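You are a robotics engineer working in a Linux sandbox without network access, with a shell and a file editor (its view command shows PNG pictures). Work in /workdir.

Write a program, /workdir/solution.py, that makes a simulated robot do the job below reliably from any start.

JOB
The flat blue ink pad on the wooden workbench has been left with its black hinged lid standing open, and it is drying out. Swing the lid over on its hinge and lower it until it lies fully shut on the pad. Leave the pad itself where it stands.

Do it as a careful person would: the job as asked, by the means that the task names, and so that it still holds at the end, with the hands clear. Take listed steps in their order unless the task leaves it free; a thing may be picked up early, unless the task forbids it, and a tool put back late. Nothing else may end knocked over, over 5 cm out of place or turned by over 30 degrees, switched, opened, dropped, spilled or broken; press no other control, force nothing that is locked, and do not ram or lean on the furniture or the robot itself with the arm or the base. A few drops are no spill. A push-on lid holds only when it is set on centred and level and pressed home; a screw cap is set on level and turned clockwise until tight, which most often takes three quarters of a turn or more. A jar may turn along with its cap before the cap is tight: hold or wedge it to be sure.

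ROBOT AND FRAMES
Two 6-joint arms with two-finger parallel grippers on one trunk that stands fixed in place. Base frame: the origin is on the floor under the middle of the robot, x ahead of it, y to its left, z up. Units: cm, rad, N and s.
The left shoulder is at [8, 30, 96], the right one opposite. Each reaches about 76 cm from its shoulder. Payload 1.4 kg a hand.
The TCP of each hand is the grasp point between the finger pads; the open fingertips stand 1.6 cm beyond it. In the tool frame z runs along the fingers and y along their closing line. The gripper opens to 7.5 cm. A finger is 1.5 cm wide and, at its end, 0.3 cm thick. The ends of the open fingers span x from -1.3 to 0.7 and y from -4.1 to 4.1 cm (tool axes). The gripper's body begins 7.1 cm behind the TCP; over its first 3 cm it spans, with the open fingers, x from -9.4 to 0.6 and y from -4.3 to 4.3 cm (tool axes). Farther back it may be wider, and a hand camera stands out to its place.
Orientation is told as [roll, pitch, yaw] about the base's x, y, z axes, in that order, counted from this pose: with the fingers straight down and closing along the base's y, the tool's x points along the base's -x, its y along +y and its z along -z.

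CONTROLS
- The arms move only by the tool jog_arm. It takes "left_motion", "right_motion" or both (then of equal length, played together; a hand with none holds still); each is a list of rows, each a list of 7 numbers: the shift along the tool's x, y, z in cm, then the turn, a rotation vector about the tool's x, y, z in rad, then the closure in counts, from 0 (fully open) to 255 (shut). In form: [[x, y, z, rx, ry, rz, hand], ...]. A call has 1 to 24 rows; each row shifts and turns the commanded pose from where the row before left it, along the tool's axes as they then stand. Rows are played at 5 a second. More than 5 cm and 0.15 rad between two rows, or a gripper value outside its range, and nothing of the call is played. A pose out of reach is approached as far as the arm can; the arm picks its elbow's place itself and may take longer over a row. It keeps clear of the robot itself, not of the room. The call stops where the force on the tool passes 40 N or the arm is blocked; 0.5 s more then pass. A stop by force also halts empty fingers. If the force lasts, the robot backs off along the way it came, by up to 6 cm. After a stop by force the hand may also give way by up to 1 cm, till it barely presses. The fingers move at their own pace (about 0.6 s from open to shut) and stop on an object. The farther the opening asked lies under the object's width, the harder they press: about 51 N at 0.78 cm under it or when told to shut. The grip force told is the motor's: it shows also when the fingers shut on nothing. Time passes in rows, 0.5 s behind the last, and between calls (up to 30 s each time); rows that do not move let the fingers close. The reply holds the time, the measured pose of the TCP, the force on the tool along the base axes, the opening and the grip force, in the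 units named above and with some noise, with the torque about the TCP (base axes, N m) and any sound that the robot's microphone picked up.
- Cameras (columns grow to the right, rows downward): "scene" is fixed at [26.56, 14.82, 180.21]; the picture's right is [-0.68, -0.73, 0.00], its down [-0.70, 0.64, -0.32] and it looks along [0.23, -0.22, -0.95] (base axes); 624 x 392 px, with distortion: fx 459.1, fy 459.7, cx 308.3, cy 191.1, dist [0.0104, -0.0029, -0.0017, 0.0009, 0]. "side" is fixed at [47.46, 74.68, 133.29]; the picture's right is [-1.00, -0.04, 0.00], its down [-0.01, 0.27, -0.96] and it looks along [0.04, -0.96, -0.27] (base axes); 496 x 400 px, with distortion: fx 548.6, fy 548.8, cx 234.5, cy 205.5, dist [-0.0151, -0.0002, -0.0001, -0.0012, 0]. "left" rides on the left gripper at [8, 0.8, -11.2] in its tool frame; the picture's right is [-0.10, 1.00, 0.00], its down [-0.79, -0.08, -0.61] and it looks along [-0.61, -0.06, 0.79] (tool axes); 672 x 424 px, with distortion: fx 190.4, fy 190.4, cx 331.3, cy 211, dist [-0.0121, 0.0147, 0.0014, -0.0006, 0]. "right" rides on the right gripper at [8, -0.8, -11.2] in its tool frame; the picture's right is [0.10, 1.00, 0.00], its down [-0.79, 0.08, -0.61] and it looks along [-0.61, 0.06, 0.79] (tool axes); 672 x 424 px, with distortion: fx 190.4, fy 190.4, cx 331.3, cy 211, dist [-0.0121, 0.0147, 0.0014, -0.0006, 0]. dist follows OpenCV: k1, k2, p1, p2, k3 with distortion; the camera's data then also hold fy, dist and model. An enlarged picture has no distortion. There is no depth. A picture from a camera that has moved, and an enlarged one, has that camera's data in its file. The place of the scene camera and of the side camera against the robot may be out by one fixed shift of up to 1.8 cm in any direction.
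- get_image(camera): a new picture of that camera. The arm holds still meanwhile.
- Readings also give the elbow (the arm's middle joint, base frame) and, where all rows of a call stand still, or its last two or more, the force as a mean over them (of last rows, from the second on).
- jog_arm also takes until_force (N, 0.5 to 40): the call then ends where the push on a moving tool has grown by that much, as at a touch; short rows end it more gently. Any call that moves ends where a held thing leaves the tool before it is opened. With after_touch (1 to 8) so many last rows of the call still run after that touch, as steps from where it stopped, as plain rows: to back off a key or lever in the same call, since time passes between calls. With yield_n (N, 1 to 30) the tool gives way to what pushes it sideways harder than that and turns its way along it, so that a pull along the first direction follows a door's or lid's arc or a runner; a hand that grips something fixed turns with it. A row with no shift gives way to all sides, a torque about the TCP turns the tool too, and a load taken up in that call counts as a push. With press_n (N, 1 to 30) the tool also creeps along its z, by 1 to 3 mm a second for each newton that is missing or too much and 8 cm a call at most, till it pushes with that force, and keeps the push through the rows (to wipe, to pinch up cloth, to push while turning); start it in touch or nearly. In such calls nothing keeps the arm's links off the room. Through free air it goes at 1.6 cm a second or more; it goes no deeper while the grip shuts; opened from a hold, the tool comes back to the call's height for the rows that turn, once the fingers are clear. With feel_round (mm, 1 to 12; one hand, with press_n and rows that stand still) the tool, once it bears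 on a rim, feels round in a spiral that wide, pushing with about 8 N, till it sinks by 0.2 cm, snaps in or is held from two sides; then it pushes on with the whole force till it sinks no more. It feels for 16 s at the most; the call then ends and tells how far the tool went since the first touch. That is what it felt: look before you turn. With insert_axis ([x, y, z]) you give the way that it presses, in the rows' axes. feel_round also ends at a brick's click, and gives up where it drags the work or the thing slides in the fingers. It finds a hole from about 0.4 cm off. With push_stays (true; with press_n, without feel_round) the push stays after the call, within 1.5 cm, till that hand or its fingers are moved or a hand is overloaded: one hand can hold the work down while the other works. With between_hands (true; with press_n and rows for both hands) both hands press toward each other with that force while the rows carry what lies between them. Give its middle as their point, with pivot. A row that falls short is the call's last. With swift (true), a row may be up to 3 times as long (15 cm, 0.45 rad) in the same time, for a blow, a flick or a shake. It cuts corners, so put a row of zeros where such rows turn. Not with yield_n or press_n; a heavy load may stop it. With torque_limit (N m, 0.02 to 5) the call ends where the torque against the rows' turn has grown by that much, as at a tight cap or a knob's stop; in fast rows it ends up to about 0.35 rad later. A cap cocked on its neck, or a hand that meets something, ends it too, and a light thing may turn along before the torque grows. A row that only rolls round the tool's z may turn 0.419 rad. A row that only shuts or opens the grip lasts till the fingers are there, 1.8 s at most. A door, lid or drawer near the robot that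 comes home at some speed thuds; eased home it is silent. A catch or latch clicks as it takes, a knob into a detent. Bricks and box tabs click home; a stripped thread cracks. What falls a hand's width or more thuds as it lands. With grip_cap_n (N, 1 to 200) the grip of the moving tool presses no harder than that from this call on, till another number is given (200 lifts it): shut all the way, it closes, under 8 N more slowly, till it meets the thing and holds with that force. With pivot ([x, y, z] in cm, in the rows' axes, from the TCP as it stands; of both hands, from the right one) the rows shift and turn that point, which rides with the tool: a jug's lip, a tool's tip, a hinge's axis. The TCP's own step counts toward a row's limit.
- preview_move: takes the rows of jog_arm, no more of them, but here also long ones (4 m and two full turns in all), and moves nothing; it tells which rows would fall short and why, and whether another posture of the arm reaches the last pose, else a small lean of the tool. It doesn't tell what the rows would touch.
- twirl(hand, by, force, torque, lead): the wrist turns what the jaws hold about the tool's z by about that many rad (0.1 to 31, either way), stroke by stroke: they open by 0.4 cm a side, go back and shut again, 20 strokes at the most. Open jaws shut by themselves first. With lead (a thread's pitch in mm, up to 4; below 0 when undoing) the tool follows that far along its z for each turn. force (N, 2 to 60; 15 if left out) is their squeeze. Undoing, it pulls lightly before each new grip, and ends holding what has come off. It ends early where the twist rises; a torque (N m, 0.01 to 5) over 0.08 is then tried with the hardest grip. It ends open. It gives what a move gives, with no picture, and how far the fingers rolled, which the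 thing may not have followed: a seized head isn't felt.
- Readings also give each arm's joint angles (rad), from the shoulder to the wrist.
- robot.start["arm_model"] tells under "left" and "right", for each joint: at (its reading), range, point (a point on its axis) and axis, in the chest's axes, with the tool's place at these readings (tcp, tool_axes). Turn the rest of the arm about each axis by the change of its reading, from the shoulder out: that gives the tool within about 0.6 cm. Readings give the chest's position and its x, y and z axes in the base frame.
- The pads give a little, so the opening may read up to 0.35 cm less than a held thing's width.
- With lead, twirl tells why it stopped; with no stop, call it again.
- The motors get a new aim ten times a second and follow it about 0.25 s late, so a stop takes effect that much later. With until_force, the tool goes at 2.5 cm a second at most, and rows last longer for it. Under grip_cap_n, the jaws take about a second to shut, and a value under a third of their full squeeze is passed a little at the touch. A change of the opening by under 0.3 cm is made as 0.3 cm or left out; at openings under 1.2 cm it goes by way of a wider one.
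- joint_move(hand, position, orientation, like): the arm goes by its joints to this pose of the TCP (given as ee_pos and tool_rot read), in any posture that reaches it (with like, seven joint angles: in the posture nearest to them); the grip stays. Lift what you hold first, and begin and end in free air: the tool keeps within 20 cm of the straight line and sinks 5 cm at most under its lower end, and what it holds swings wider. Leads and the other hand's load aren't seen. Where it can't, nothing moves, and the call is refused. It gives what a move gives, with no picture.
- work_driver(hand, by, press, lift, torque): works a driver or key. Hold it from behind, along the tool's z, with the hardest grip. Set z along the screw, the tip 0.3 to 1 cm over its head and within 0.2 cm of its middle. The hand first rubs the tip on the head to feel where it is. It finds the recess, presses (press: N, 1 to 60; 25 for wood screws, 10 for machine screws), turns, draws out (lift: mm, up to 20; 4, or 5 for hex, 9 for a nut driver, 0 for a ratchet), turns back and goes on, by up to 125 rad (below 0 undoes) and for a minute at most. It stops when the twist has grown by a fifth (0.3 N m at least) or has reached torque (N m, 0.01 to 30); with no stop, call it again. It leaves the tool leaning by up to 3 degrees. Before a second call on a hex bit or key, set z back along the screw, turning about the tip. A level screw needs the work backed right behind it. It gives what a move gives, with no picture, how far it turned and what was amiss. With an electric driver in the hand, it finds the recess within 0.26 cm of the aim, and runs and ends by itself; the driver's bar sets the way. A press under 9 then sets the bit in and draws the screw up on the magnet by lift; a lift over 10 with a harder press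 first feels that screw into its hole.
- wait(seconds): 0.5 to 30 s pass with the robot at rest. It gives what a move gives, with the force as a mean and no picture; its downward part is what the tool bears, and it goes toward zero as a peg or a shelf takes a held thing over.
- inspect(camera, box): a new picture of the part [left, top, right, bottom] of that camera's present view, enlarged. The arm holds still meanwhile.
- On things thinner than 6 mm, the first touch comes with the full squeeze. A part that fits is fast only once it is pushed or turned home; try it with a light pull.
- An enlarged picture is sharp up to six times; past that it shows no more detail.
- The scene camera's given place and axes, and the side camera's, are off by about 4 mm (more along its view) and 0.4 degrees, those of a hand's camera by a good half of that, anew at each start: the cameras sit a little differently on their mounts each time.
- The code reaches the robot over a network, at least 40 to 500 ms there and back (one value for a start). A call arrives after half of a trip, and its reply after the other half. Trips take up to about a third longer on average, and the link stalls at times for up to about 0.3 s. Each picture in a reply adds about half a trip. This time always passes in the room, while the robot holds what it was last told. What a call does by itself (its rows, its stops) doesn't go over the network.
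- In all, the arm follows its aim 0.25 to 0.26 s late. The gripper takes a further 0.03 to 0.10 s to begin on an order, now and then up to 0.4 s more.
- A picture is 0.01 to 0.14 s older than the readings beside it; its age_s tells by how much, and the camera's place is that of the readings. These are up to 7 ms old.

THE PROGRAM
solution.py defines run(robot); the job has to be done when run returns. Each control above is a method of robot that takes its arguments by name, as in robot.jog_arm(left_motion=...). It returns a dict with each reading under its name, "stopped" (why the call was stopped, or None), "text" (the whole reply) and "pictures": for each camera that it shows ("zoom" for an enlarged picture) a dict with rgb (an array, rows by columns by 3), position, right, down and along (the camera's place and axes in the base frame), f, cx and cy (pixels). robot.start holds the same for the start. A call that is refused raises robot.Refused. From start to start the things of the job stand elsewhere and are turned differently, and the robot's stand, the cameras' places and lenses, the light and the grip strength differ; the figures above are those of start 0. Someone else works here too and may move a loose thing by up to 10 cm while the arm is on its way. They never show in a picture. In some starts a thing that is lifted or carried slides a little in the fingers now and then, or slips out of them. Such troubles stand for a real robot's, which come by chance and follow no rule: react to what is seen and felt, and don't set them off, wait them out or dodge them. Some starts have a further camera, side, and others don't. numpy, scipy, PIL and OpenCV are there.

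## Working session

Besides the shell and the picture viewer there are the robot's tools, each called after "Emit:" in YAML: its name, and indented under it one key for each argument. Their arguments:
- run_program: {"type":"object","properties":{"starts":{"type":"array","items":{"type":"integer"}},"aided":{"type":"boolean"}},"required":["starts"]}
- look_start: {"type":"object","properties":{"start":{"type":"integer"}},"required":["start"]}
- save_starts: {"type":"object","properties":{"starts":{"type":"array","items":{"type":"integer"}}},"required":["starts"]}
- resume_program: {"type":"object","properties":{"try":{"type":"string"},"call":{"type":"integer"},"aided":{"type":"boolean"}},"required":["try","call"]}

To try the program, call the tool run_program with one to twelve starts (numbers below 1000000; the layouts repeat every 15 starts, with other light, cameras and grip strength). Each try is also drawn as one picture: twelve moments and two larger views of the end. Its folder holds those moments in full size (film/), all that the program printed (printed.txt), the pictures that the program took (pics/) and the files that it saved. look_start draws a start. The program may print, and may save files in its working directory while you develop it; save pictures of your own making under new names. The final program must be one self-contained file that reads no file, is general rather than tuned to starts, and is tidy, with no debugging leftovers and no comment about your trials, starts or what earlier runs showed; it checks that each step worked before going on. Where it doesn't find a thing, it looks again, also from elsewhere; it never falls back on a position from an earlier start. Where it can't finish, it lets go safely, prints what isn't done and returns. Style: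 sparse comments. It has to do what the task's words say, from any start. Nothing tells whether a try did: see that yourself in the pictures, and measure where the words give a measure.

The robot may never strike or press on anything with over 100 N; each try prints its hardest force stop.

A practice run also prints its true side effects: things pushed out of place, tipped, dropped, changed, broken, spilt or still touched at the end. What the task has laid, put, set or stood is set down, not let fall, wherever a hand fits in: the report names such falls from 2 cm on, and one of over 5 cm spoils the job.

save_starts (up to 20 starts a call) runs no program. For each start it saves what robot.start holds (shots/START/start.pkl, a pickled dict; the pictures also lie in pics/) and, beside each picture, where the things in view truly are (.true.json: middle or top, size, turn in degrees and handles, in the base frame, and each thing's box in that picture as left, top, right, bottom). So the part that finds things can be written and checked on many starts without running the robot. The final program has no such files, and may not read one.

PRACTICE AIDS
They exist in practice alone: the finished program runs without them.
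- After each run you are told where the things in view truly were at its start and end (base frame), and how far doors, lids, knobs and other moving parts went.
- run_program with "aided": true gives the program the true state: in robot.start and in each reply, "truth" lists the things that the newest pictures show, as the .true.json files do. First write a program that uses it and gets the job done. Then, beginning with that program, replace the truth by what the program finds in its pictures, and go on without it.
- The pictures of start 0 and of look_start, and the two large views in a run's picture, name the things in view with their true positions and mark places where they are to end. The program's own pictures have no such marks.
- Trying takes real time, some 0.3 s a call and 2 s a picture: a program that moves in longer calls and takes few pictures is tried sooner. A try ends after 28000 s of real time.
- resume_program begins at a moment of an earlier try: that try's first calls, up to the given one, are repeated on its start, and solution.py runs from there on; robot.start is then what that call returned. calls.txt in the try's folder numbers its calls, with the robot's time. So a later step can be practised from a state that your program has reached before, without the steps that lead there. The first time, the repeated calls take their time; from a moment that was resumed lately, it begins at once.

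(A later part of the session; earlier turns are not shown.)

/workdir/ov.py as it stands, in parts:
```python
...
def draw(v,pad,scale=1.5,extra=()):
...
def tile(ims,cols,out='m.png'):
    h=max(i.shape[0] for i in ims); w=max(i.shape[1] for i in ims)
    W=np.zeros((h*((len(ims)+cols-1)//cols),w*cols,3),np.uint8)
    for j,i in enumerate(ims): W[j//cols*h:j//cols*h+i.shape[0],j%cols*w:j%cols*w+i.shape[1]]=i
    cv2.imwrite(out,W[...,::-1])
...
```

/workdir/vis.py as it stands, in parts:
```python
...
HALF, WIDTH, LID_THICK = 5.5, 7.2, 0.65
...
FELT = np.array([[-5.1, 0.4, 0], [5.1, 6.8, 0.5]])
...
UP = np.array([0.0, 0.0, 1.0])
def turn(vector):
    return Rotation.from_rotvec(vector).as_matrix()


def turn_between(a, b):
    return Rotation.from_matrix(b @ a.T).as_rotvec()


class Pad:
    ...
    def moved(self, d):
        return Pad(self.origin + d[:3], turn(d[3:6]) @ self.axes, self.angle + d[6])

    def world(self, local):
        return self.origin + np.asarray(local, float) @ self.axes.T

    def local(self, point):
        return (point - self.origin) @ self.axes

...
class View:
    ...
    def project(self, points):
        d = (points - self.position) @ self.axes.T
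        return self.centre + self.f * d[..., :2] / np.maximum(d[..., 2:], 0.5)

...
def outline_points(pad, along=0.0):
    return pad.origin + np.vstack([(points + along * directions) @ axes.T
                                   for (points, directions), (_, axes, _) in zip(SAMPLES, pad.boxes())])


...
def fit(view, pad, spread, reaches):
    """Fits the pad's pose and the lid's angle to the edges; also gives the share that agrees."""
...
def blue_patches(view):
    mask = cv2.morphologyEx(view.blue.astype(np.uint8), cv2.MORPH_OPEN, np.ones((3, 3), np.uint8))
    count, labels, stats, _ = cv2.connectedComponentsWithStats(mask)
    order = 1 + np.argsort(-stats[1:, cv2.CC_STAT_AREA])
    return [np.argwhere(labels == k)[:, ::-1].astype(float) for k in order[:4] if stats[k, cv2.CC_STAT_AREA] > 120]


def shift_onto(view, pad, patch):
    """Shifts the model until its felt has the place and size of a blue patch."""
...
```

```bash
cd /workdir; cat > slack.py <<'E'
import numpy as np
def face():
    P=[]
    for z in np.arange(1.6,-6,-0.05):
        hi=min(0.7,0.4+(1.6-z)*0.5); lo=-0.45-(1.6-z)*0.55 if z>0 else -1.33+z*0.9
        for x in np.linspace(lo,hi,12): P.append((x,z-1.6))
    return np.array(P)
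F=face()
def limits(depth,Y,Z,rho,gap,th=55):
    th,rho=np.radians([th,rho]); z=np.array([np.sin(th),0,-np.cos(th)]); U=np.array([np.cos(th),0,np.sin(th)]); Yv=np.array([0,1.,0])
    N=-Yv*np.sin(rho)+U*np.cos(rho); x=-(Yv*np.cos(rho)+U*np.sin(rho))
    inner=np.array([depth,Y,Z])+F[:,:1]*x+F[:,1:]*z; outer=inner+gap*N
    def pol(P):
        r=np.hypot(P[:,1],P[:,2]); k=(P[:,0]>0)&(r<7.2); return r[k],np.arctan2(P[k,2],P[k,1])
    r,a=pol(inner); lo=np.degrees(a.max()) if len(a) else np.nan
    r,a=pol(outer); hi=np.degrees((a-np.arcsin(0.62/r)).min()) if len(a) else np.nan
    return round(lo,1),round(hi,1)
if __name__=='__main__':
  for D,gap,R in((1.6,2.6,5.8),(2.2,3.2,5.8),(2.2,3.2,5.4)):
    print('D',D,'gap',gap,R)
    for phi in (80,65,50,40,30,25,20,16):
        p=np.radians(phi); print(phi,[(rho,*map(float,limits(D,R*np.cos(p),R*np.sin(p),rho,gap))) for rho in (phi+10,phi,phi-10,max(phi-20,0))])
E
python3 slack.py
```

```text
D 1.6 gap 2.6 5.8
80 [(90, 82.0, 97.9), (80, 81.6, 96.4), (70, 82.7, 94.9), (60, 83.8, 93.2)]
65 [(75, 69.2, 83.5), (65, 69.0, 81.5), (55, 70.1, 79.4), (45, 71.3, 77.3)]
50 [(60, 56.6, 67.9), (50, 56.2, 66.1), (40, 57.4, 63.9), (30, 58.7, 61.4)]
40 [(50, 48.1, 57.1), (40, 47.6, 55.3), (30, 49.0, 53.2), (20, 50.2, 50.8)]
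30 [(40, 39.2, 46.3), (30, 39.1, 44.6), (20, 40.3, 42.6), (10, 41.7, 40.3)]
25 [(35, 34.7, 40.9), (25, 34.6, 39.3), (15, 36.1, 37.3), (5, 37.4, 35.1)]
20 [(30, 30.1, 35.6), (20, 30.2, 34.0), (10, 31.7, 32.1), (0, 33.1, 29.9)]
16 [(26, 26.5, 31.3), (16, 26.8, 29.8), (6, 28.3, 28.0), (0, 29.1, 26.7)]
D 2.2 gap 3.2 5.8
80 [(90, 82.0, 102.8), (80, 82.1, 101.5), (70, 83.2, 99.9), (60, 84.2, 99.6)]
65 [(75, 69.9, 88.3), (65, 70.3, 86.2), (55, 71.4, 84.1), (45, 72.4, 82.8)]
50 [(60, 58.2, 73.2), (50, 58.4, 70.7), (40, 59.5, 68.0), (30, 60.6, 66.2)]
40 [(50, 50.0, 62.4), (40, 50.3, 60.0), (30, 51.5, 57.3), (20, 52.7, 55.4)]
30 [(40, 41.6, 51.4), (30, 42.1, 49.1), (20, 43.5, 46.5), (10, 44.7, 45.1)]
25 [(35, 37.4, 46.0), (25, 38.0, 43.7), (15, 39.4, 41.2), (5, 40.5, 40.2)]
20 [(30, 32.9, 40.5), (20, 33.9, 38.4), (10, 35.3, 35.9), (0, 36.4, 34.9)]
16 [(26, 29.5, 36.2), (16, 30.6, 34.1), (6, 31.8, 31.7), (0, 32.6, 31.1)]
D 2.2 gap 3.2 5.4
80 [(90, 82.5, 103.4), (80, 82.3, 101.8), (70, 83.4, 99.9), (60, 84.5, 97.9)]
65 [(75, 70.6, 89.2), (65, 70.6, 86.9), (55, 71.8, 84.4), (45, 72.9, 81.8)]
50 [(60, 59.0, 74.7), (50, 58.9, 71.8), (40, 60.2, 68.8), (30, 61.3, 65.7)]
40 [(50, 50.7, 63.9), (40, 51.0, 61.3), (30, 52.3, 58.3), (20, 53.5, 55.1)]
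30 [(40, 42.5, 52.9), (30, 43.0, 50.4), (20, 44.4, 47.5), (10, 45.7, 44.4)]
25 [(35, 38.3, 47.4), (25, 39.0, 44.9), (15, 40.5, 42.1), (5, 41.6, 39.2)]
20 [(30, 33.9, 41.9), (20, 34.9, 39.5), (10, 36.4, 36.8), (0, 37.6, 34.0)]
16 [(26, 30.3, 37.6), (16, 31.7, 35.2), (6, 33.0, 32.6), (0, 33.8, 31.0)]
```

```bash
cd /workdir; cat > head.py <<'E'
"""Shuts the ink pad: the fingers straddle the lid, swing it over and let it down on the lower one."""
E
cat > act.py <<'E'
GRIP_SPAN, TIP_AHEAD = 7.5, 1.6
TIP_RADIUS = 5.8
SWING_GAP, LOWER_GAP = 2.8, 5.0
RELEASE_HEIGHT = 0.75
SHUT = np.radians(3)
LEVEL_SPREAD = np.array([3, 3, 3, 0.01, 0.01, 0.2, 0.5])
FIRST_SPREAD = np.array([3, 3, 3, 0.1, 0.1, 0.1, 0.15])
TRACK_SPREAD = np.array([1, 1, 1, 0.03, 0.03, 0.03, 0.3])


class Setback(Exception):
    """A step did not work out; the hand backs off and the job is looked at afresh."""


def best_fit(view, guesses, spread, tries):
    """Fits from each guess, then from small changes to the best so far."""
    rng = np.random.default_rng(0)
    best = max((fit(view, guess, spread, (14, 10, 6, 4, 3, 3)) for guess in guesses), key=lambda f: f[1])
    jitter = np.minimum(spread, [0.3, 0.3, 0.3, 0.05, 0.05, 0.05, 0.08])
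    for k in range(tries):
        if best[1] > 0.9:
            break
        guess = (best[0] if k % 2 else guesses[k // 2 % len(guesses)]).moved(jitter * rng.normal(size=7))
        best = max(best, fit(view, guess, spread, (12, 8, 5, 3, 3)), key=lambda f: f[1])
    return best


def enlarge(robot, camera, whole, points, margin):
    pixels = whole.project(points)
    half = np.maximum(np.ptp(pixels, axis=0) / 2 + margin, whole.size / 12)
    half = np.minimum(max(half / whole.size), 0.5) * whole.size
    middle = np.clip((pixels.min(0) + pixels.max(0)) / 2, half, whole.size - half)
    box = [int(round(v)) for v in (*(middle - half), *(middle + half))]
    return View(robot.inspect(camera=camera, box=box)["pictures"]["zoom"])


def level_guesses(view, patch):
    """Pads lying level whose felt would look like this patch, with the hinge on either long side."""
    rays = view.rays(patch)
    flat = rays[:, :2] / np.maximum(-rays[:, 2:], 0.05)
    corners = cv2.boxPoints(cv2.minAreaRect((100 * flat).astype(np.float32))) / 100
    long_side = max(corners[1] - corners[0], corners[2] - corners[1], key=np.linalg.norm)
    drop = 2 * FELT[1, 0] / np.linalg.norm(long_side)
    middle = view.position + drop * np.r_[corners.mean(0), -1]
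    guesses = []
    for flip in (0, np.pi):
        axes = turn(UP * (np.arctan2(long_side[1], long_side[0]) + flip))
        origin = middle - axes @ [0, WIDTH / 2, FELT[1, 2]]
        guesses += [Pad(origin, axes, angle) for angle in np.radians([65, 95, 125, 170])]
    return guesses


def survey(robot, known=None):
    """Finds the pad with a fixed camera; None if it is not to be seen."""
    for camera in ("scene", "side"):
        if camera not in robot.start["pictures"]:
            continue
        whole = View(robot.get_image(camera=camera)["pictures"][camera])
        spots = [level_guesses(whole, patch) for patch in blue_patches(whole)]
        if known is not None:
            spots.append([Pad(known.origin, known.axes, angle) for angle in np.radians([0, 15, 35])])
        for guesses in spots:
            view = enlarge(robot, camera, whole, np.vstack([outline_points(g) for g in guesses]), 6)
            patches = [p for p in blue_patches(view) if len(p) > 2000]
            if patches:
                guesses = guesses + [shift_onto(view, g, patches[0]) for g in level_guesses(view, patches[0])]
            pad, share = best_fit(view, guesses, LEVEL_SPREAD, 6)
            if share > 0.7:
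                return pad
    return None


class Arm:
    JOINTS = [0, 1, 3, 4, 5, 6]

    def __init__(self, robot, hand):
        self.robot, self.hand = robot, hand
        self.model = {k: np.array(v) for k, v in robot.start["arm_model"][hand].items()}
        self.chest_axes = np.array(robot.start["chest axes"]).T
        self.chest = np.array(robot.start["chest position"])
        self.shoulder = self.chest + self.chest_axes @ self.model["point"][0]
        self.camera = View(robot.start["pictures"][hand])
        self.read(robot.start)
        self.home = self.position, self.axes
        self.mount = (self.camera.position - self.position) @ self.axes, self.camera.axes @ self.axes
        self.gap = GRIP_SPAN

    def read(self, reply):
        self.position = np.array(reply[self.hand + "_ee_pos"])
        self.axes = Rotation.from_euler("xyz", reply[self.hand + "_tool_rot"]).as_matrix() * [-1, 1, -1]

    def reaches(self, poses):
        m = self.model
        low, high = m["range"][self.JOINTS].T + [[0.1], [-0.1]]
        low[2] = 0.45

        def misses(joints, position, axes):
            p, r = m["tcp"], m["tool_axes"].T
            for k, q in zip(self.JOINTS[::-1], joints[::-1]):
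                step = turn(m["axis"][k] * (q - m["at"][k]))
                p, r = m["point"][k] + step @ (p - m["point"][k]), step @ r
            return np.r_[self.chest + self.chest_axes @ p - position, 20 * turn_between(self.chest_axes @ r, axes)]

        first = np.clip(m["at"][self.JOINTS], low, high)
        return all(least_squares(misses, first, bounds=(low, high), args=pose[:2], max_nfev=40).cost < 1e-3
                   for pose in poses)

    def follow(self, poses, step=3.0):
        """Moves through (position, axes, gap); counting from the readings makes up for the joints' lag."""
        rows, position, axes = [], self.position, self.axes
        for goal, goal_axes, gap in poses:
            spin = axes.T @ turn_between(axes, goal_axes)
            n = int(np.ceil(max(np.linalg.norm(goal - position) / step, np.linalg.norm(spin) / 0.1, 1)))
            for k in range(1, n + 1):
                closure = 255 * (1 - (self.gap + (gap - self.gap) * k / n) / GRIP_SPAN)
                rows.append([*((goal - position) @ axes / n).tolist(), *(spin / n).tolist(), int(round(closure))])
                axes = axes @ turn(spin / n)
            position, self.gap = goal, gap
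        for k in range(0, len(rows), 24):
            reply = self.robot.jog_arm(**{self.hand + "_motion": rows[k:k + 24]})
            self.read(reply)
            if reply["stopped"]:
                raise Setback("the arm stopped: %s" % reply["stopped"])
        if np.linalg.norm(self.position - position) > 3:
            raise Setback("the arm fell short of its pose")

    def look(self, points, margin):
        """An enlarged picture of these points from the hand, with the fingers masked out."""
        self.read(self.robot.wait(seconds=0.5))
        self.camera.position = self.position + self.axes @ self.mount[0]
        self.camera.axes = self.mount[1] @ self.axes.T
        view = enlarge(self.robot, self.hand, self.camera, points, margin)
        finger = np.array([[x, y, z] for x, y, z in [(0.9, -0.2, 1.8), (0.9, 0.6, 1.8), (-0.9, -0.2, 1.8),
                           (-0.9, 0.6, 1.8), (0.9, -0.2, -7), (0.9, 3.4, -7), (-9, -0.2, -7), (-9, 3.4, -7)]])
        for side in (-1, 1):
            corners = self.position + ((finger + [0, self.gap / 2, 0]) * [1, side, 1]) @ self.axes.T
            cv2.fillConvexPoly(view.hidden, cv2.convexHull(view.project(corners).astype(np.int32)), 1)
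        return view


class Fork:
    """The open fingers at the lid's near side edge, placed by the tip of the inner one."""

    def __init__(self, arm, pad, tilt, skew):
        self.arm, self.pad, self.tilt = arm, pad, tilt
        self.inward = np.sign(pad.axes[:, 0] @ (pad.origin - arm.shoulder))
        self.heading = turn(UP * skew) @ [self.inward, 0, 0]
        self.lid_start = pad.angle

    def pose(self, depth, out, height, roll, gap):
        """The tip lies depth past the side edge, out from the hinge and height above it."""
        along = self.heading * np.sin(self.tilt) - UP * np.cos(self.tilt)
        above = self.heading * np.cos(self.tilt) + UP * np.sin(self.tilt)
        x = -(self.inward * np.cross(UP, self.heading) * np.cos(roll) + above * np.sin(roll))
        y = np.cross(along, x)
        tip = np.array([self.inward * (depth - HALF), out, height])
        centre = tip - TIP_AHEAD * along - self.inward * y * gap / 2
        return self.pad.world(centre), self.pad.axes @ np.column_stack([x, y, along]), gap

    def on_arc(self, depth, angle):
        roll = min(angle + np.radians(8), np.radians(100))
        return self.pose(depth, TIP_RADIUS * np.cos(angle), TIP_RADIUS * np.sin(angle), roll, SWING_GAP)

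    def lookout(self):
        return self.pose(-6, 3, 10, np.radians(80), SWING_GAP)

    def level(self, depth, height):
        return self.pose(depth, 6.0, height, 0.0, LOWER_GAP)

    def key_poses(self):
        return [self.lookout(), self.on_arc(1.8, self.pad.angle - 0.2), self.on_arc(1.8, 0.8),
                self.level(2.2, 1.8), self.level(-4, 1)]

    def tip(self):
        """Where the inner fingertip is now: depth, out and height."""
        arm = self.arm
        x, y, z = self.pad.local(arm.position + arm.axes @ [0, self.inward * arm.gap / 2, TIP_AHEAD])
        return np.array([self.inward * x + HALF, y, z])

    def sight(self):
        view = self.arm.look(outline_points(self.pad), 55)
        guesses = [self.pad] + [shift_onto(view, self.pad, patch) for patch in blue_patches(view)[:2]]
        pad, share = best_fit(view, guesses, FIRST_SPREAD, 12)
        if share < 0.7:
            raise Setback("the hand camera does not find the pad")
        self.pad = pad

    def track(self, *lid_angles):
        guesses = [Pad(self.pad.origin, self.pad.axes, angle) for angle in lid_angles or [self.pad.angle]]
        view = self.arm.look(np.vstack([outline_points(g) for g in guesses]), 18)
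        pad, share = best_fit(view, guesses, TRACK_SPREAD, 8)
        if share < 0.55 or np.linalg.norm(pad.origin - self.pad.origin) > 2:
            raise Setback("the pad is not where it was")
        self.pad = pad

    def straddle(self):
        self.arm.follow([self.lookout()])
        self.sight()
        for depth in (-3.0, -1.2, 1.8):
            for _ in range(4):
                angle = self.pad.angle - np.radians(12)
                self.arm.follow([self.on_arc(depth, angle)], 1.0)
                self.track()
                goal = [depth, TIP_RADIUS * np.cos(angle), TIP_RADIUS * np.sin(angle)]
                if np.linalg.norm(self.tip() - goal) < (1.5 if depth < -2 else 0.6):
                    break
            else:
                raise Setback("the fingers do not line up with the lid")

    def swing(self):
        start, end = self.pad.angle - np.radians(12), np.radians(27)
        angles = np.linspace(start, end, 2 + int((start - end) / np.radians(20)))
        for a, b in zip(angles, angles[1:]):
            self.arm.follow([self.on_arc(1.8, angle) for angle in np.linspace(a, b, 9)[1:]])
            self.track(b + np.radians(12), b + np.radians(22), a + np.radians(20))
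            if abs(self.pad.angle - b - np.radians(16)) > np.radians(20):
                raise Setback("the lid does not follow the fingers")

    def lower(self):
        self.arm.follow([self.level(2.3, 2.0)], 0.25)
        self.track(np.radians(35), self.pad.angle)
        for depths in ([2.0, 1.75, 1.5, 1.3], [1.05, 0.8, 0.55], [0.3, 0.1, -0.1, -0.4, -0.8]):
            for depth in depths:
                height = np.interp(depth, [0.2, 0.9, 2.3], [RELEASE_HEIGHT, RELEASE_HEIGHT + 0.5, 2.0])
                self.arm.follow([self.level(depth, height)])
            depth, out, height = self.tip()
            self.track(np.arctan2(height + 0.7 * depth, out - 0.6) if depth > 0 else 0.0, self.pad.angle)

    def draw_back(self):
        self.arm.follow([self.level(-4, 2.5)], 1.0)


def plan(arms, pad):
    """Picks the arm and the tool's lean with which every step is in reach."""
    arms = sorted(arms, key=lambda arm: np.linalg.norm(pad.origin - arm.shoulder))
    for tilt in np.radians([55, 62, 68]):
        for skew in np.radians([0, 15, -15, 28, -28]):
            for arm in arms:
                fork = Fork(arm, pad, tilt, skew)
                if arm.reaches(fork.key_poses()):
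                    return fork
    return None


def raised(arm):
    position, axes = arm.home
    return position + [2, 0, 16], turn([0, -0.45, 0]) @ axes, SWING_GAP


def run(robot):
    arms = [Arm(robot, hand) for hand in ("right", "left")]
    pad = survey(robot)
    fork = plan(arms, pad)
    arm = fork.arm
    arm.follow([(arm.position + 8 * UP, arm.axes, SWING_GAP), raised(arm)])
    fork.straddle()
    fork.swing()
    fork.lower()
    fork.draw_back()
    fork.track(0.0)
    arm.follow([(arm.position + 8 * UP, arm.axes, arm.gap), raised(arm)])
    survey(robot, pad)
E
cat > dev.py <<'E'


import pickle, time
np.set_printoptions(precision=2, suppress=True, linewidth=200)
_run, _best = run, best_fit
FITS, STATE = [], {}
def _desc(p): return f"{p.origin} rot {np.degrees(Rotation.from_matrix(p.axes).as_rotvec()).round(1)} ang {np.degrees(p.angle):.1f}"
def best_fit(view, guesses, spread, tries):
    t = time.process_time(); pad, share = _best(view, guesses, spread, tries)
    pic = dict(rgb=view.rgb.astype(np.uint8), position=view.position, right=view.axes[0], down=view.axes[1], along=view.axes[2], f=view.f, cx=view.centre[0], cy=view.centre[1])
    FITS.append(dict(pic=pic, hidden=view.hidden, guesses=[(g.origin, g.axes, g.angle) for g in guesses], spread=spread, pad=(pad.origin, pad.axes, pad.angle), share=share, true=STATE.get('lid')))
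    tip = ''
    f = STATE.get('fork')
    if f is not None and spread is not LEVEL_SPREAD:
        old, f.pad = f.pad, pad; tip = f.tip(); f.pad = old
    print(f"fit{len(FITS)-1} {_desc(pad)} true {STATE.get('lid')} sh {share:.2f} tip {tip} {time.process_time()-t:.1f}s")
    return pad, share
_follow = Arm.follow
def _f(self, poses, step=3.0):
    try: _follow(self, poses, step)
    finally:
        f = STATE.get('fork')
        if VERBOSE or STATE.get('heard'): print('   mv tip', f.tip() if f else None, 'err', self.position - poses[-1][0], 'lid', STATE.get('lid'), STATE.get('pad'), STATE.pop('heard', ''))
Arm.follow = _f
_plan = plan
def plan(*a):
    f = STATE['fork'] = _plan(*a)
    if f: print('plan', f.arm.hand, round(np.degrees(f.tilt)), f.heading)
    return f
class Proxy:
    def __init__(s, r): s.r = r; s.start = r.start; s.Refused = r.Refused
    def __getattr__(s, n):
        def call(**kw):
            rep = getattr(s.r, n)(**kw)
            for t in rep.get('truth', []):
                if t['name'] == 'ink pad lid': STATE['lid'] = t['now']
                if t['name'] == 'ink pad': STATE['pad'] = (t['centre'], t['yaw'])
            odd = [l for l in rep['text'].split('\n') if 'heard' in l or 'reach' in l]
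            if odd: print('   !!', n, odd); STATE['heard'] = 'HEARD'
            return rep
        return call
def run(robot):
    try: _run(Proxy(robot))
    finally: pickle.dump(FITS, open('fits.pkl', 'wb'))
E
cat > build.sh <<'E'
#!/bin/bash
# usage: build.sh [dev [extra python]]
cd /workdir
{ cat head.py; echo; cat vis.py; echo; echo; cat act.py; if [ "$1" = dev ]; then cat dev.py; echo "VERBOSE=False"; echo -e "$2"; fi; } > solution.py
python3 -c "import ast;ast.parse(open('solution.py').read())"
E
chmod +x build.sh; ./build.sh dev "VERBOSE=True"
cat > t_plan.py <<'E'
import pickle,time,json,numpy as np
import solution as S
np.set_printoptions(precision=2,suppress=True)
for i in range(20):
    st=pickle.load(open(f'shots/{i}/start.pkl','rb'))
    class R: start=st
    T={t['name']:t for t in json.load(open(f'shots/{i}/pics/000_scene.true.json'))['things']}
    v=S.View(st['pictures']['scene']); P=S.blue_patches(v); g=S.level_guesses(v,P[0])
    piv=np.array(T['ink pad lid']['pivot']); e=min((x.origin-piv for x in g),key=np.linalg.norm)
    t=time.time(); f=S.plan([S.Arm(R,h) for h in('right','left')],S.Pad(piv,np.eye(3),1.61))
    print(i,[len(p) for p in P],e,round(time.time()-t,2))
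E
python3 t_plan.py
```

```text
plan right 55 [1. 0. 0.]
0 [1380] [-0.84  0.15  0.22] 0.12
plan right 55 [1. 0. 0.]
1 [1922] [-0.43  0.1  -0.61] 0.1
plan right 55 [1. 0. 0.]
2 [1817] [ 0.02 -0.03 -0.95] 0.06
plan right 55 [1. 0. 0.]
3 [1549] [ 0.03 -0.83 -0.51] 0.06
plan right 55 [1. 0. 0.]
4 [1744] [ 0.11 -0.04  0.07] 0.06
plan right 55 [1. 0. 0.]
5 [1234] [ 0.36 -0.31 -2.86] 0.06
plan right 55 [1. 0. 0.]
6 [1023] [ 0.89 -1.11 -2.6 ] 0.06
plan right 55 [1. 0. 0.]
7 [2050] [ 0.53 -1.29 -0.86] 0.07
plan right 55 [1. 0. 0.]
8 [1782] [-0.42 -0.25  0.08] 0.06
plan right 55 [1. 0. 0.]
9 [2043] [ 0.98  0.78 -2.51] 0.07
plan right 55 [1. 0. 0.]
10 [1835] [ 0.03 -0.01 -2.07] 0.06
plan right 55 [1. 0. 0.]
11 [1057] [-0.54 -0.31 -2.01] 0.07
plan right 55 [1. 0. 0.]
12 [1017] [ 0.41 -0.68 -1.12] 0.07
plan right 55 [1. 0. 0.]
13 [1004] [ 0.84  0.47 -1.84] 0.06
plan right 55 [1. 0. 0.]
14 [1507] [ 0.08 -0.09 -2.  ] 0.06
plan right 55 [1. 0. 0.]
15 [1246] [-0.61 -0.06 -0.52] 0.06
plan right 55 [1. 0. 0.]
16 [1792] [-0.21 -0.05 -1.31] 0.06
plan right 55 [1. 0. 0.]
17 [1919] [-0.23  1.18  0.05] 0.06
plan right 55 [1. 0. 0.]
18 [1390] [-0.2   0.02  0.37] 0.07
plan right 55 [1. 0. 0.]
19 [1903] [-0.4  -0.46 -1.22] 0.06
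```

Emit:
run_program:
  starts: [0]
  aided: true

```text
start 0: the program ran to its end; ended at 55 s after 51 calls; force stops 0; side effects: none; picture: runs/006_start0/film.png
truly, at the start (base frame, cm): ink pad lid middle [63.0, -10.7, 94.4], turned to 92.2 degrees (shut 0.0, open 180.0); stock card middle [54.8, 21.0, 90.0], turned -90.0 degrees; boxed bulb middle [57.8, 37.0, 95.7], turned -77.0 degrees; boxed bulb middle [54.8, 48.0, 95.7], turned -90.0 degrees; stock card middle [53.8, 5.0, 90.0], turned -85.0 degrees; right dispatch bench drawer middle [64.5, -15.9, 77.8], slid to 0.0 (shut 0.0, open 41.5); ink pad middle [63.0, -6.4, 90.7], turned -180.0 degrees; boxed bulb middle [56.8, 60.0, 95.7], turned -78.0 degrees; rubber stamp middle [73.8, 20.2, 93.9], turned -90.0 degrees; desk fan speed dial middle [67.3, -52.0, 94.7], turned to 0.0 degrees (shut 0.0, open 120.0); sponge middle [76.8, -23.0, 91.6]; front open carton flap middle [75.3, 40.0, 107.8], turned to 135.0 degrees (shut 0.0, open 150.0); desk fan middle [74.3, -52.0, 109.9], turned -90.0 degrees
truly, at the end (base frame, cm): ink pad lid middle [63.2, -6.4, 91.4], turned to -0.0 degrees (shut 0.0, open 180.0); stock card middle [54.8, 21.0, 90.0], turned -90.0 degrees; boxed bulb middle [57.8, 37.0, 95.7], turned -77.0 degrees; boxed bulb middle [54.8, 48.0, 95.7], turned -90.0 degrees; stock card middle [53.8, 5.0, 90.0], turned -85.0 degrees; boxed bulb middle [56.8, 60.0, 95.7], turned -78.0 degrees; ink pad middle [63.2, -6.4, 90.7], turned 180.0 degrees; rubber stamp middle [73.8, 20.2, 93.9], turned -90.0 degrees; desk fan speed dial middle [67.3, -52.0, 94.7], turned to 0.0 degrees (shut 0.0, open 120.0); desk fan vanes middle [70.1, -52.0, 116.5], turned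 to 0.0 degrees (shut 0.0, open 180.0); sponge middle [76.8, -23.0, 91.6]; right dispatch bench drawer middle [64.5, -15.9, 77.8], slid to 0.0 (shut 0.0, open 41.5); desk fan middle [74.3, -52.0, 109.9], turned -90.0 degrees; front open carton flap middle [75.3, 40.0, 107.8], turned to 135.0 degrees (shut 0.0, open 150.0)
truly, parts that move: ink pad lid turns from 0 (shut) to 180 (open) degrees: 92.2 at the start, -0 to 92.2 on the way, -0 at the end; right dispatch bench drawer slides from 0 (shut) to 415 (open) mm: 0 at the start, 0 to 0 on the way, 0 at the end; desk fan speed dial turns from 0 (shut) to 120 (open) degrees: 0 at the start, 0 to 0 on the way, 0 at the end; front open carton flap turns from 0 (shut) to 150 (open) degrees: 135 at the start, 135 to 135 on the way, 135 at the end; desk fan vanes turns from 0 (shut) to 180 (open) degrees: 0 at the start, 0 to 0 on the way, 0 at the end; right open carton flap turns from 0 (shut) to 150 (open) degrees: 118 at the start, 118 to 118 on the way, 118 at the end
.1 ([63.0, -6.4, 90.7], 180.0) 
fit5 [ 63.67 -10.51  89.42] rot [-3.3  4.5  0.2] ang 82.1 true 82.0 sh 0.67 tip [2.47 2.14 4.51] 0.7s
   mv tip [1.69 4.05 3.93] err [-0.11 -0.1  -0.11] lid 58.9 ([63.0, -6.4, 90.7], 180.0) 
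fit6 [ 63.87 -10.48  89.7 ] rot [-4.   4.1  0. ] ang 59.4 true 58.8 sh 0.69 tip [1.53 3.98 3.72] 0.6s
   mv tip [1.93 5.24 3.1 ] err [0.15 0.09 0.44] lid 38.6 ([63.0, -6.4, 90.7], 180.0) 
fit7 [ 64.01 -10.31  89.83] rot [-4.5  3.8 -0.3] ang 39.5 true 38.5 sh 0.65 tip [1.78 5.02 3.01] 0.7s
   mv tip [2.18 5.93 1.46] err [-0.12 -0.08 -0.53] lid 24.3 ([63.2, -6.4, 90.7], 180.0) 
fit8 [ 63.67 -10.75  91.36] rot [-4.2  3.8 -0.1] ang 14.9 true 24.3 sh 0.76 tip [ 2.65  6.51 -0.06] 0.5s
   mv tip [2.35 6.29 0.68] err [ 0.3   0.24 -1.2 ] lid 29.6 ([63.2, -6.4, 90.7], 180.0) 
   mv tip [1.79 5.86 2.09] err [ 0.05 -0.12  0.39] lid 39.9 ([63.2, -6.4, 90.7], 180.0) 
   mv tip [1.4  5.94 1.49] err [-0.1  -0.05 -0.07] lid 33.6 ([63.2, -6.4, 90.7], 180.0) 
   mv tip [1.26 5.99 1.39] err [-0.03 -0.   -0.07] lid 31.9 ([63.2, -6.4, 90.7], 180.0) 
fit9 [ 63.67 -10.9   90.81] rot [-3.8  4.  -0.1] ang 25.2 true 31.6 sh 0.67 tip [1.19 6.07 1.82] 0.6s
   mv tip [0.99 6.11 1.3 ] err [-0.06  0.11 -0.03] lid 25.8 ([63.2, -6.4, 90.7], 180.0) 
   mv tip [0.81 6.   1.34] err [0.02 0.02 0.16] lid 25.7 ([63.2, -6.4, 90.7], 180.0) 
   mv tip [0.59 5.94 0.96] err [ 0.04 -0.06 -0.04] lid 21.0 ([63.2, -6.4, 90.7], 180.0) 
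fit10 [ 63.34 -10.95  91.23] rot [-4.   3.8 -0.1] ang 12.4 true 21.0 sh 0.71 tip [0.92 6.03 0.62] 0.5s
   !! jog_arm ['heard: thud']
   mv tip [0.32 6.15 0.7 ] err [ 0.01  0.13 -0.13] lid -0.0 ([63.2, -6.4, 90.7], 180.0) HEARD
   mv tip [0.21 6.07 0.79] err [0.1  0.07 0.03] lid -0.0 ([63.2, -6.4, 90.7], 180.0) 
   mv tip [-0.2   5.96  0.57] err [-0.09 -0.05 -0.17] lid -0.0 ([63.2, -6.4, 90.7], 180.0) 
   mv tip [-0.39  5.97  0.92] err [ 0.01 -0.04  0.18] lid -0.0 ([63.2, -6.4, 90.7], 180.0) 
   mv tip [-0.85  5.9   0.8 ] err [-0.05 -0.1   0.06] lid -0.0 ([63.2, -6.4, 90.7], 180.0) 
fit11 [ 63.81 -10.68  90.14] rot [-3.6  5.3  0.3] ang -0.3 true -0.0 sh 0.86 tip [-1.4   5.63  1.62] 0.5s
   mv tip [-3.71  6.15  2.75] err [0.26 0.16 0.22] lid -0.0 ([63.2, -6.4, 90.7], 180.0) 
fit12 [ 63.69 -10.84  90.14] rot [-3.5  5.2  0.5] ang -0.1 true -0.0 sh 0.93 tip [-3.56  6.37  2.77] 0.4s
   mv tip [-17.   -18.3   10.46] err [-0.08  0.    0.3 ] lid -0.0 ([63.2, -6.4, 90.7], 180.0) 
fit13 [ 62.63 -10.06  90.35] rot [-0.   0.4 -0.2] ang 0.1 true -0.0 sh 1.00 tip  0.1s
```

```bash
cd /workdir; cat $(ls -d runs/* | tail -1)/printed.txt | cut -c1-170
```

```text
fit0 [ 62.69 -10.2   89.63] rot [ 0.  -0.   0.2] ang 93.6 true 92.2 sh 0.94 tip  1.0s
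plan right 55 [1. 0. 0.]
   mv tip [-14.69 -18.32  13.51] err [ 0.07 -0.01 -0.24] lid 92.2 ([63.0, -6.4, 90.7], -180.0) 
   mv tip [-6.39  2.67 10.33] err [-0.4  -0.33  0.33] lid 92.2 ([63.0, -6.4, 90.7], -180.0) 
fit1 [ 63.23 -11.47  88.85] rot [-3.9  5.   0.3] ang 92.2 true 92.2 sh 0.93 tip [-7.87  3.24 10.2 ] 0.2s
   mv tip [-2.88  1.14  5.97] err [0.13 0.17 0.23] lid 92.2 ([63.0, -6.4, 90.7], -180.0) 
fit2 [ 63.94 -10.93  88.76] rot [-3.7  4.8  2. ] ang 92.1 true 92.2 sh 0.68 tip [-3.54  0.87  6.02] 0.6s
   mv tip [-1.13  1.15  5.76] err [0.05 0.15 0.01] lid 92.2 ([63.0, -6.4, 90.7], -180.0) 
fit3 [ 64.06 -10.8   88.86] rot [-3.2  4.8  2.9] ang 92.0 true 92.2 sh 0.65 tip [-1.22  1.17  5.65] 0.6s
   mv tip [1.87 1.15 5.94] err [0.07 0.16 0.2 ] lid 92.2 ([63.0, -6.4, 90.7], -180.0) 
fit4 [ 64.16 -10.51  88.72] rot [-2.1  8.1  4.7] ang 91.1 true 92.2 sh 0.66 tip [1.45 1.1  5.84] 0.6s
   mv tip [1.82 2.47 4.94] err [ 0.04 -0.29 -0.16] lid 82.1 ([63.0, -6.4, 90.7], 180.0) 
fit5 [ 63.67 -10.51  89.42] rot [-3.3  4.5  0.2] ang 82.1 true 82.0 sh 0.67 tip [2.47 2.14 4.51] 0.7s
   mv tip [1.69 4.05 3.93] err [-0.11 -0.1  -0.11] lid 58.9 ([63.0, -6.4, 90.7], 180.0) 
fit6 [ 63.87 -10.48  89.7 ] rot [-4.   4.1  0. ] ang 59.4 true 58.8 sh 0.69 tip [1.53 3.98 3.72] 0.6s
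   mv tip [1.93 5.24 3.1 ] err [0.15 0.09 0.44] lid 38.6 ([63.0, -6.4, 90.7], 180.0) 
fit7 [ 64.01 -10.31  89.83] rot [-4.5  3.8 -0.3] ang 39.5 true 38.5 sh 0.65 tip [1.78 5.02 3.01] 0.7s
   mv tip [2.18 5.93 1.46] err [-0.12 -0.08 -0.53] lid 24.3 ([63.2, -6.4, 90.7], 180.0) 
fit8 [ 63.67 -10.75  91.36] rot [-4.2  3.8 -0.1] ang 14.9 true 24.3 sh 0.76 tip [ 2.65  6.51 -0.06] 0.5s
   mv tip [2.35 6.29 0.68] err [ 0.3   0.24 -1.2 ] lid 29.6 ([63.2, -6.4, 90.7], 180.0) 
   mv tip [1.79 5.86 2.09] err [ 0.05 -0.12  0.39] lid 39.9 ([63.2, -6.4, 90.7], 180.0) 
   mv tip [1.4  5.94 1.49] err [-0.1  -0.05 -0.07] lid 33.6 ([63.2, -6.4, 90.7], 180.0) 
   mv tip [1.26 5.99 1.39] err [-0.03 -0.   -0.07] lid 31.9 ([63.2, -6.4, 90.7], 180.0) 
fit9 [ 63.67 -10.9   90.81] rot [-3.8  4.  -0.1] ang 25.2 true 31.6 sh 0.67 tip [1.19 6.07 1.82] 0.6s
   mv tip [0.99 6.11 1.3 ] err [-0.06  0.11 -0.03] lid 25.8 ([63.2, -6.4, 90.7], 180.0) 
   mv tip [0.81 6.   1.34] err [0.02 0.02 0.16] lid 25.7 ([63.2, -6.4, 90.7], 180.0) 
   mv tip [0.59 5.94 0.96] err [ 0.04 -0.06 -0.04] lid 21.0 ([63.2, -6.4, 90.7], 180.0) 
fit10 [ 63.34 -10.95  91.23] rot [-4.   3.8 -0.1] ang 12.4 true 21.0 sh 0.71 tip [0.92 6.03 0.62] 0.5s
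   !! jog_arm ['heard: thud']
   mv tip [0.32 6.15 0.7 ] err [ 0.01  0.13 -0.13] lid -0.0 ([63.2, -6.4, 90.7], 180.0) HEARD
   mv tip [0.21 6.07 0.79] err [0.1  0.07 0.03] lid -0.0 ([63.2, -6.4, 90.7], 180.0) 
   mv tip [-0.2   5.96  0.57] err [-0.09 -0.05 -0.17] lid -0.0 ([63.2, -6.4, 90.7], 180.0) 
   mv tip [-0.39  5.97  0.92] err [ 0.01 -0.04  0.18] lid -0.0 ([63.2, -6.4, 90.7], 180.0) 
   mv tip [-0.85  5.9   0.8 ] err [-0.05 -0.1   0.06] lid -0.0 ([63.2, -6.4, 90.7], 180.0) 
fit11 [ 63.81 -10.68  90.14] rot [-3.6  5.3  0.3] ang -0.3 true -0.0 sh 0.86 tip [-1.4   5.63  1.62] 0.5s
   mv tip [-3.71  6.15  2.75] err [0.26 0.16 0.22] lid -0.0 ([63.2, -6.4, 90.7], 180.0) 
fit12 [ 63.69 -10.84  90.14] rot [-3.5  5.2  0.5] ang -0.1 true -0.0 sh 0.93 tip [-3.56  6.37  2.77] 0.4s
   mv tip [-17.   -18.3   10.46] err [-0.08  0.    0.3 ] lid -0.0 ([63.2, -6.4, 90.7], 180.0) 
fit13 [ 62.63 -10.06  90.35] rot [-0.   0.4 -0.2] ang 0.1 true -0.0 sh 1.00 tip  0.1s
```

```bash
cd /workdir; cat > sf.py <<'E'
import sys,pickle
from ov import *
def load(f):
    v=View(f['pic']); v.hidden=f['hidden']; return v
def show(F,ids,cols=3,scale=0.95,pads=None,out='m.png'):
    ims=[]
    for k,i in enumerate(ids):
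        f=F[i]; v=load(f); p=Pad(*f['pad']) if pads is None else pads[k]
        im=draw(v,p,scale)
        cs,_=cv2.findContours(cv2.resize(v.hidden,None,fx=scale,fy=scale,interpolation=0),0,1); cv2.drawContours(im,cs,-1,(0,200,0),1)
        cv2.putText(im,f"{i} a={np.degrees(p.angle):.1f} t={f['true']} sh={f['share']:.2f}",(5,18),0,.55,(255,0,255),2); ims.append(im)
    tile(ims,cols,out)
if __name__=='__main__':
    F=pickle.load(open(sys.argv[1]+'/fits.pkl','rb')); show(F,list(map(int,sys.argv[2:])))
E
python3 sf.py runs/006_start0 2 4 5 6 7 8 9 10 11
```

```text
(no output)
```

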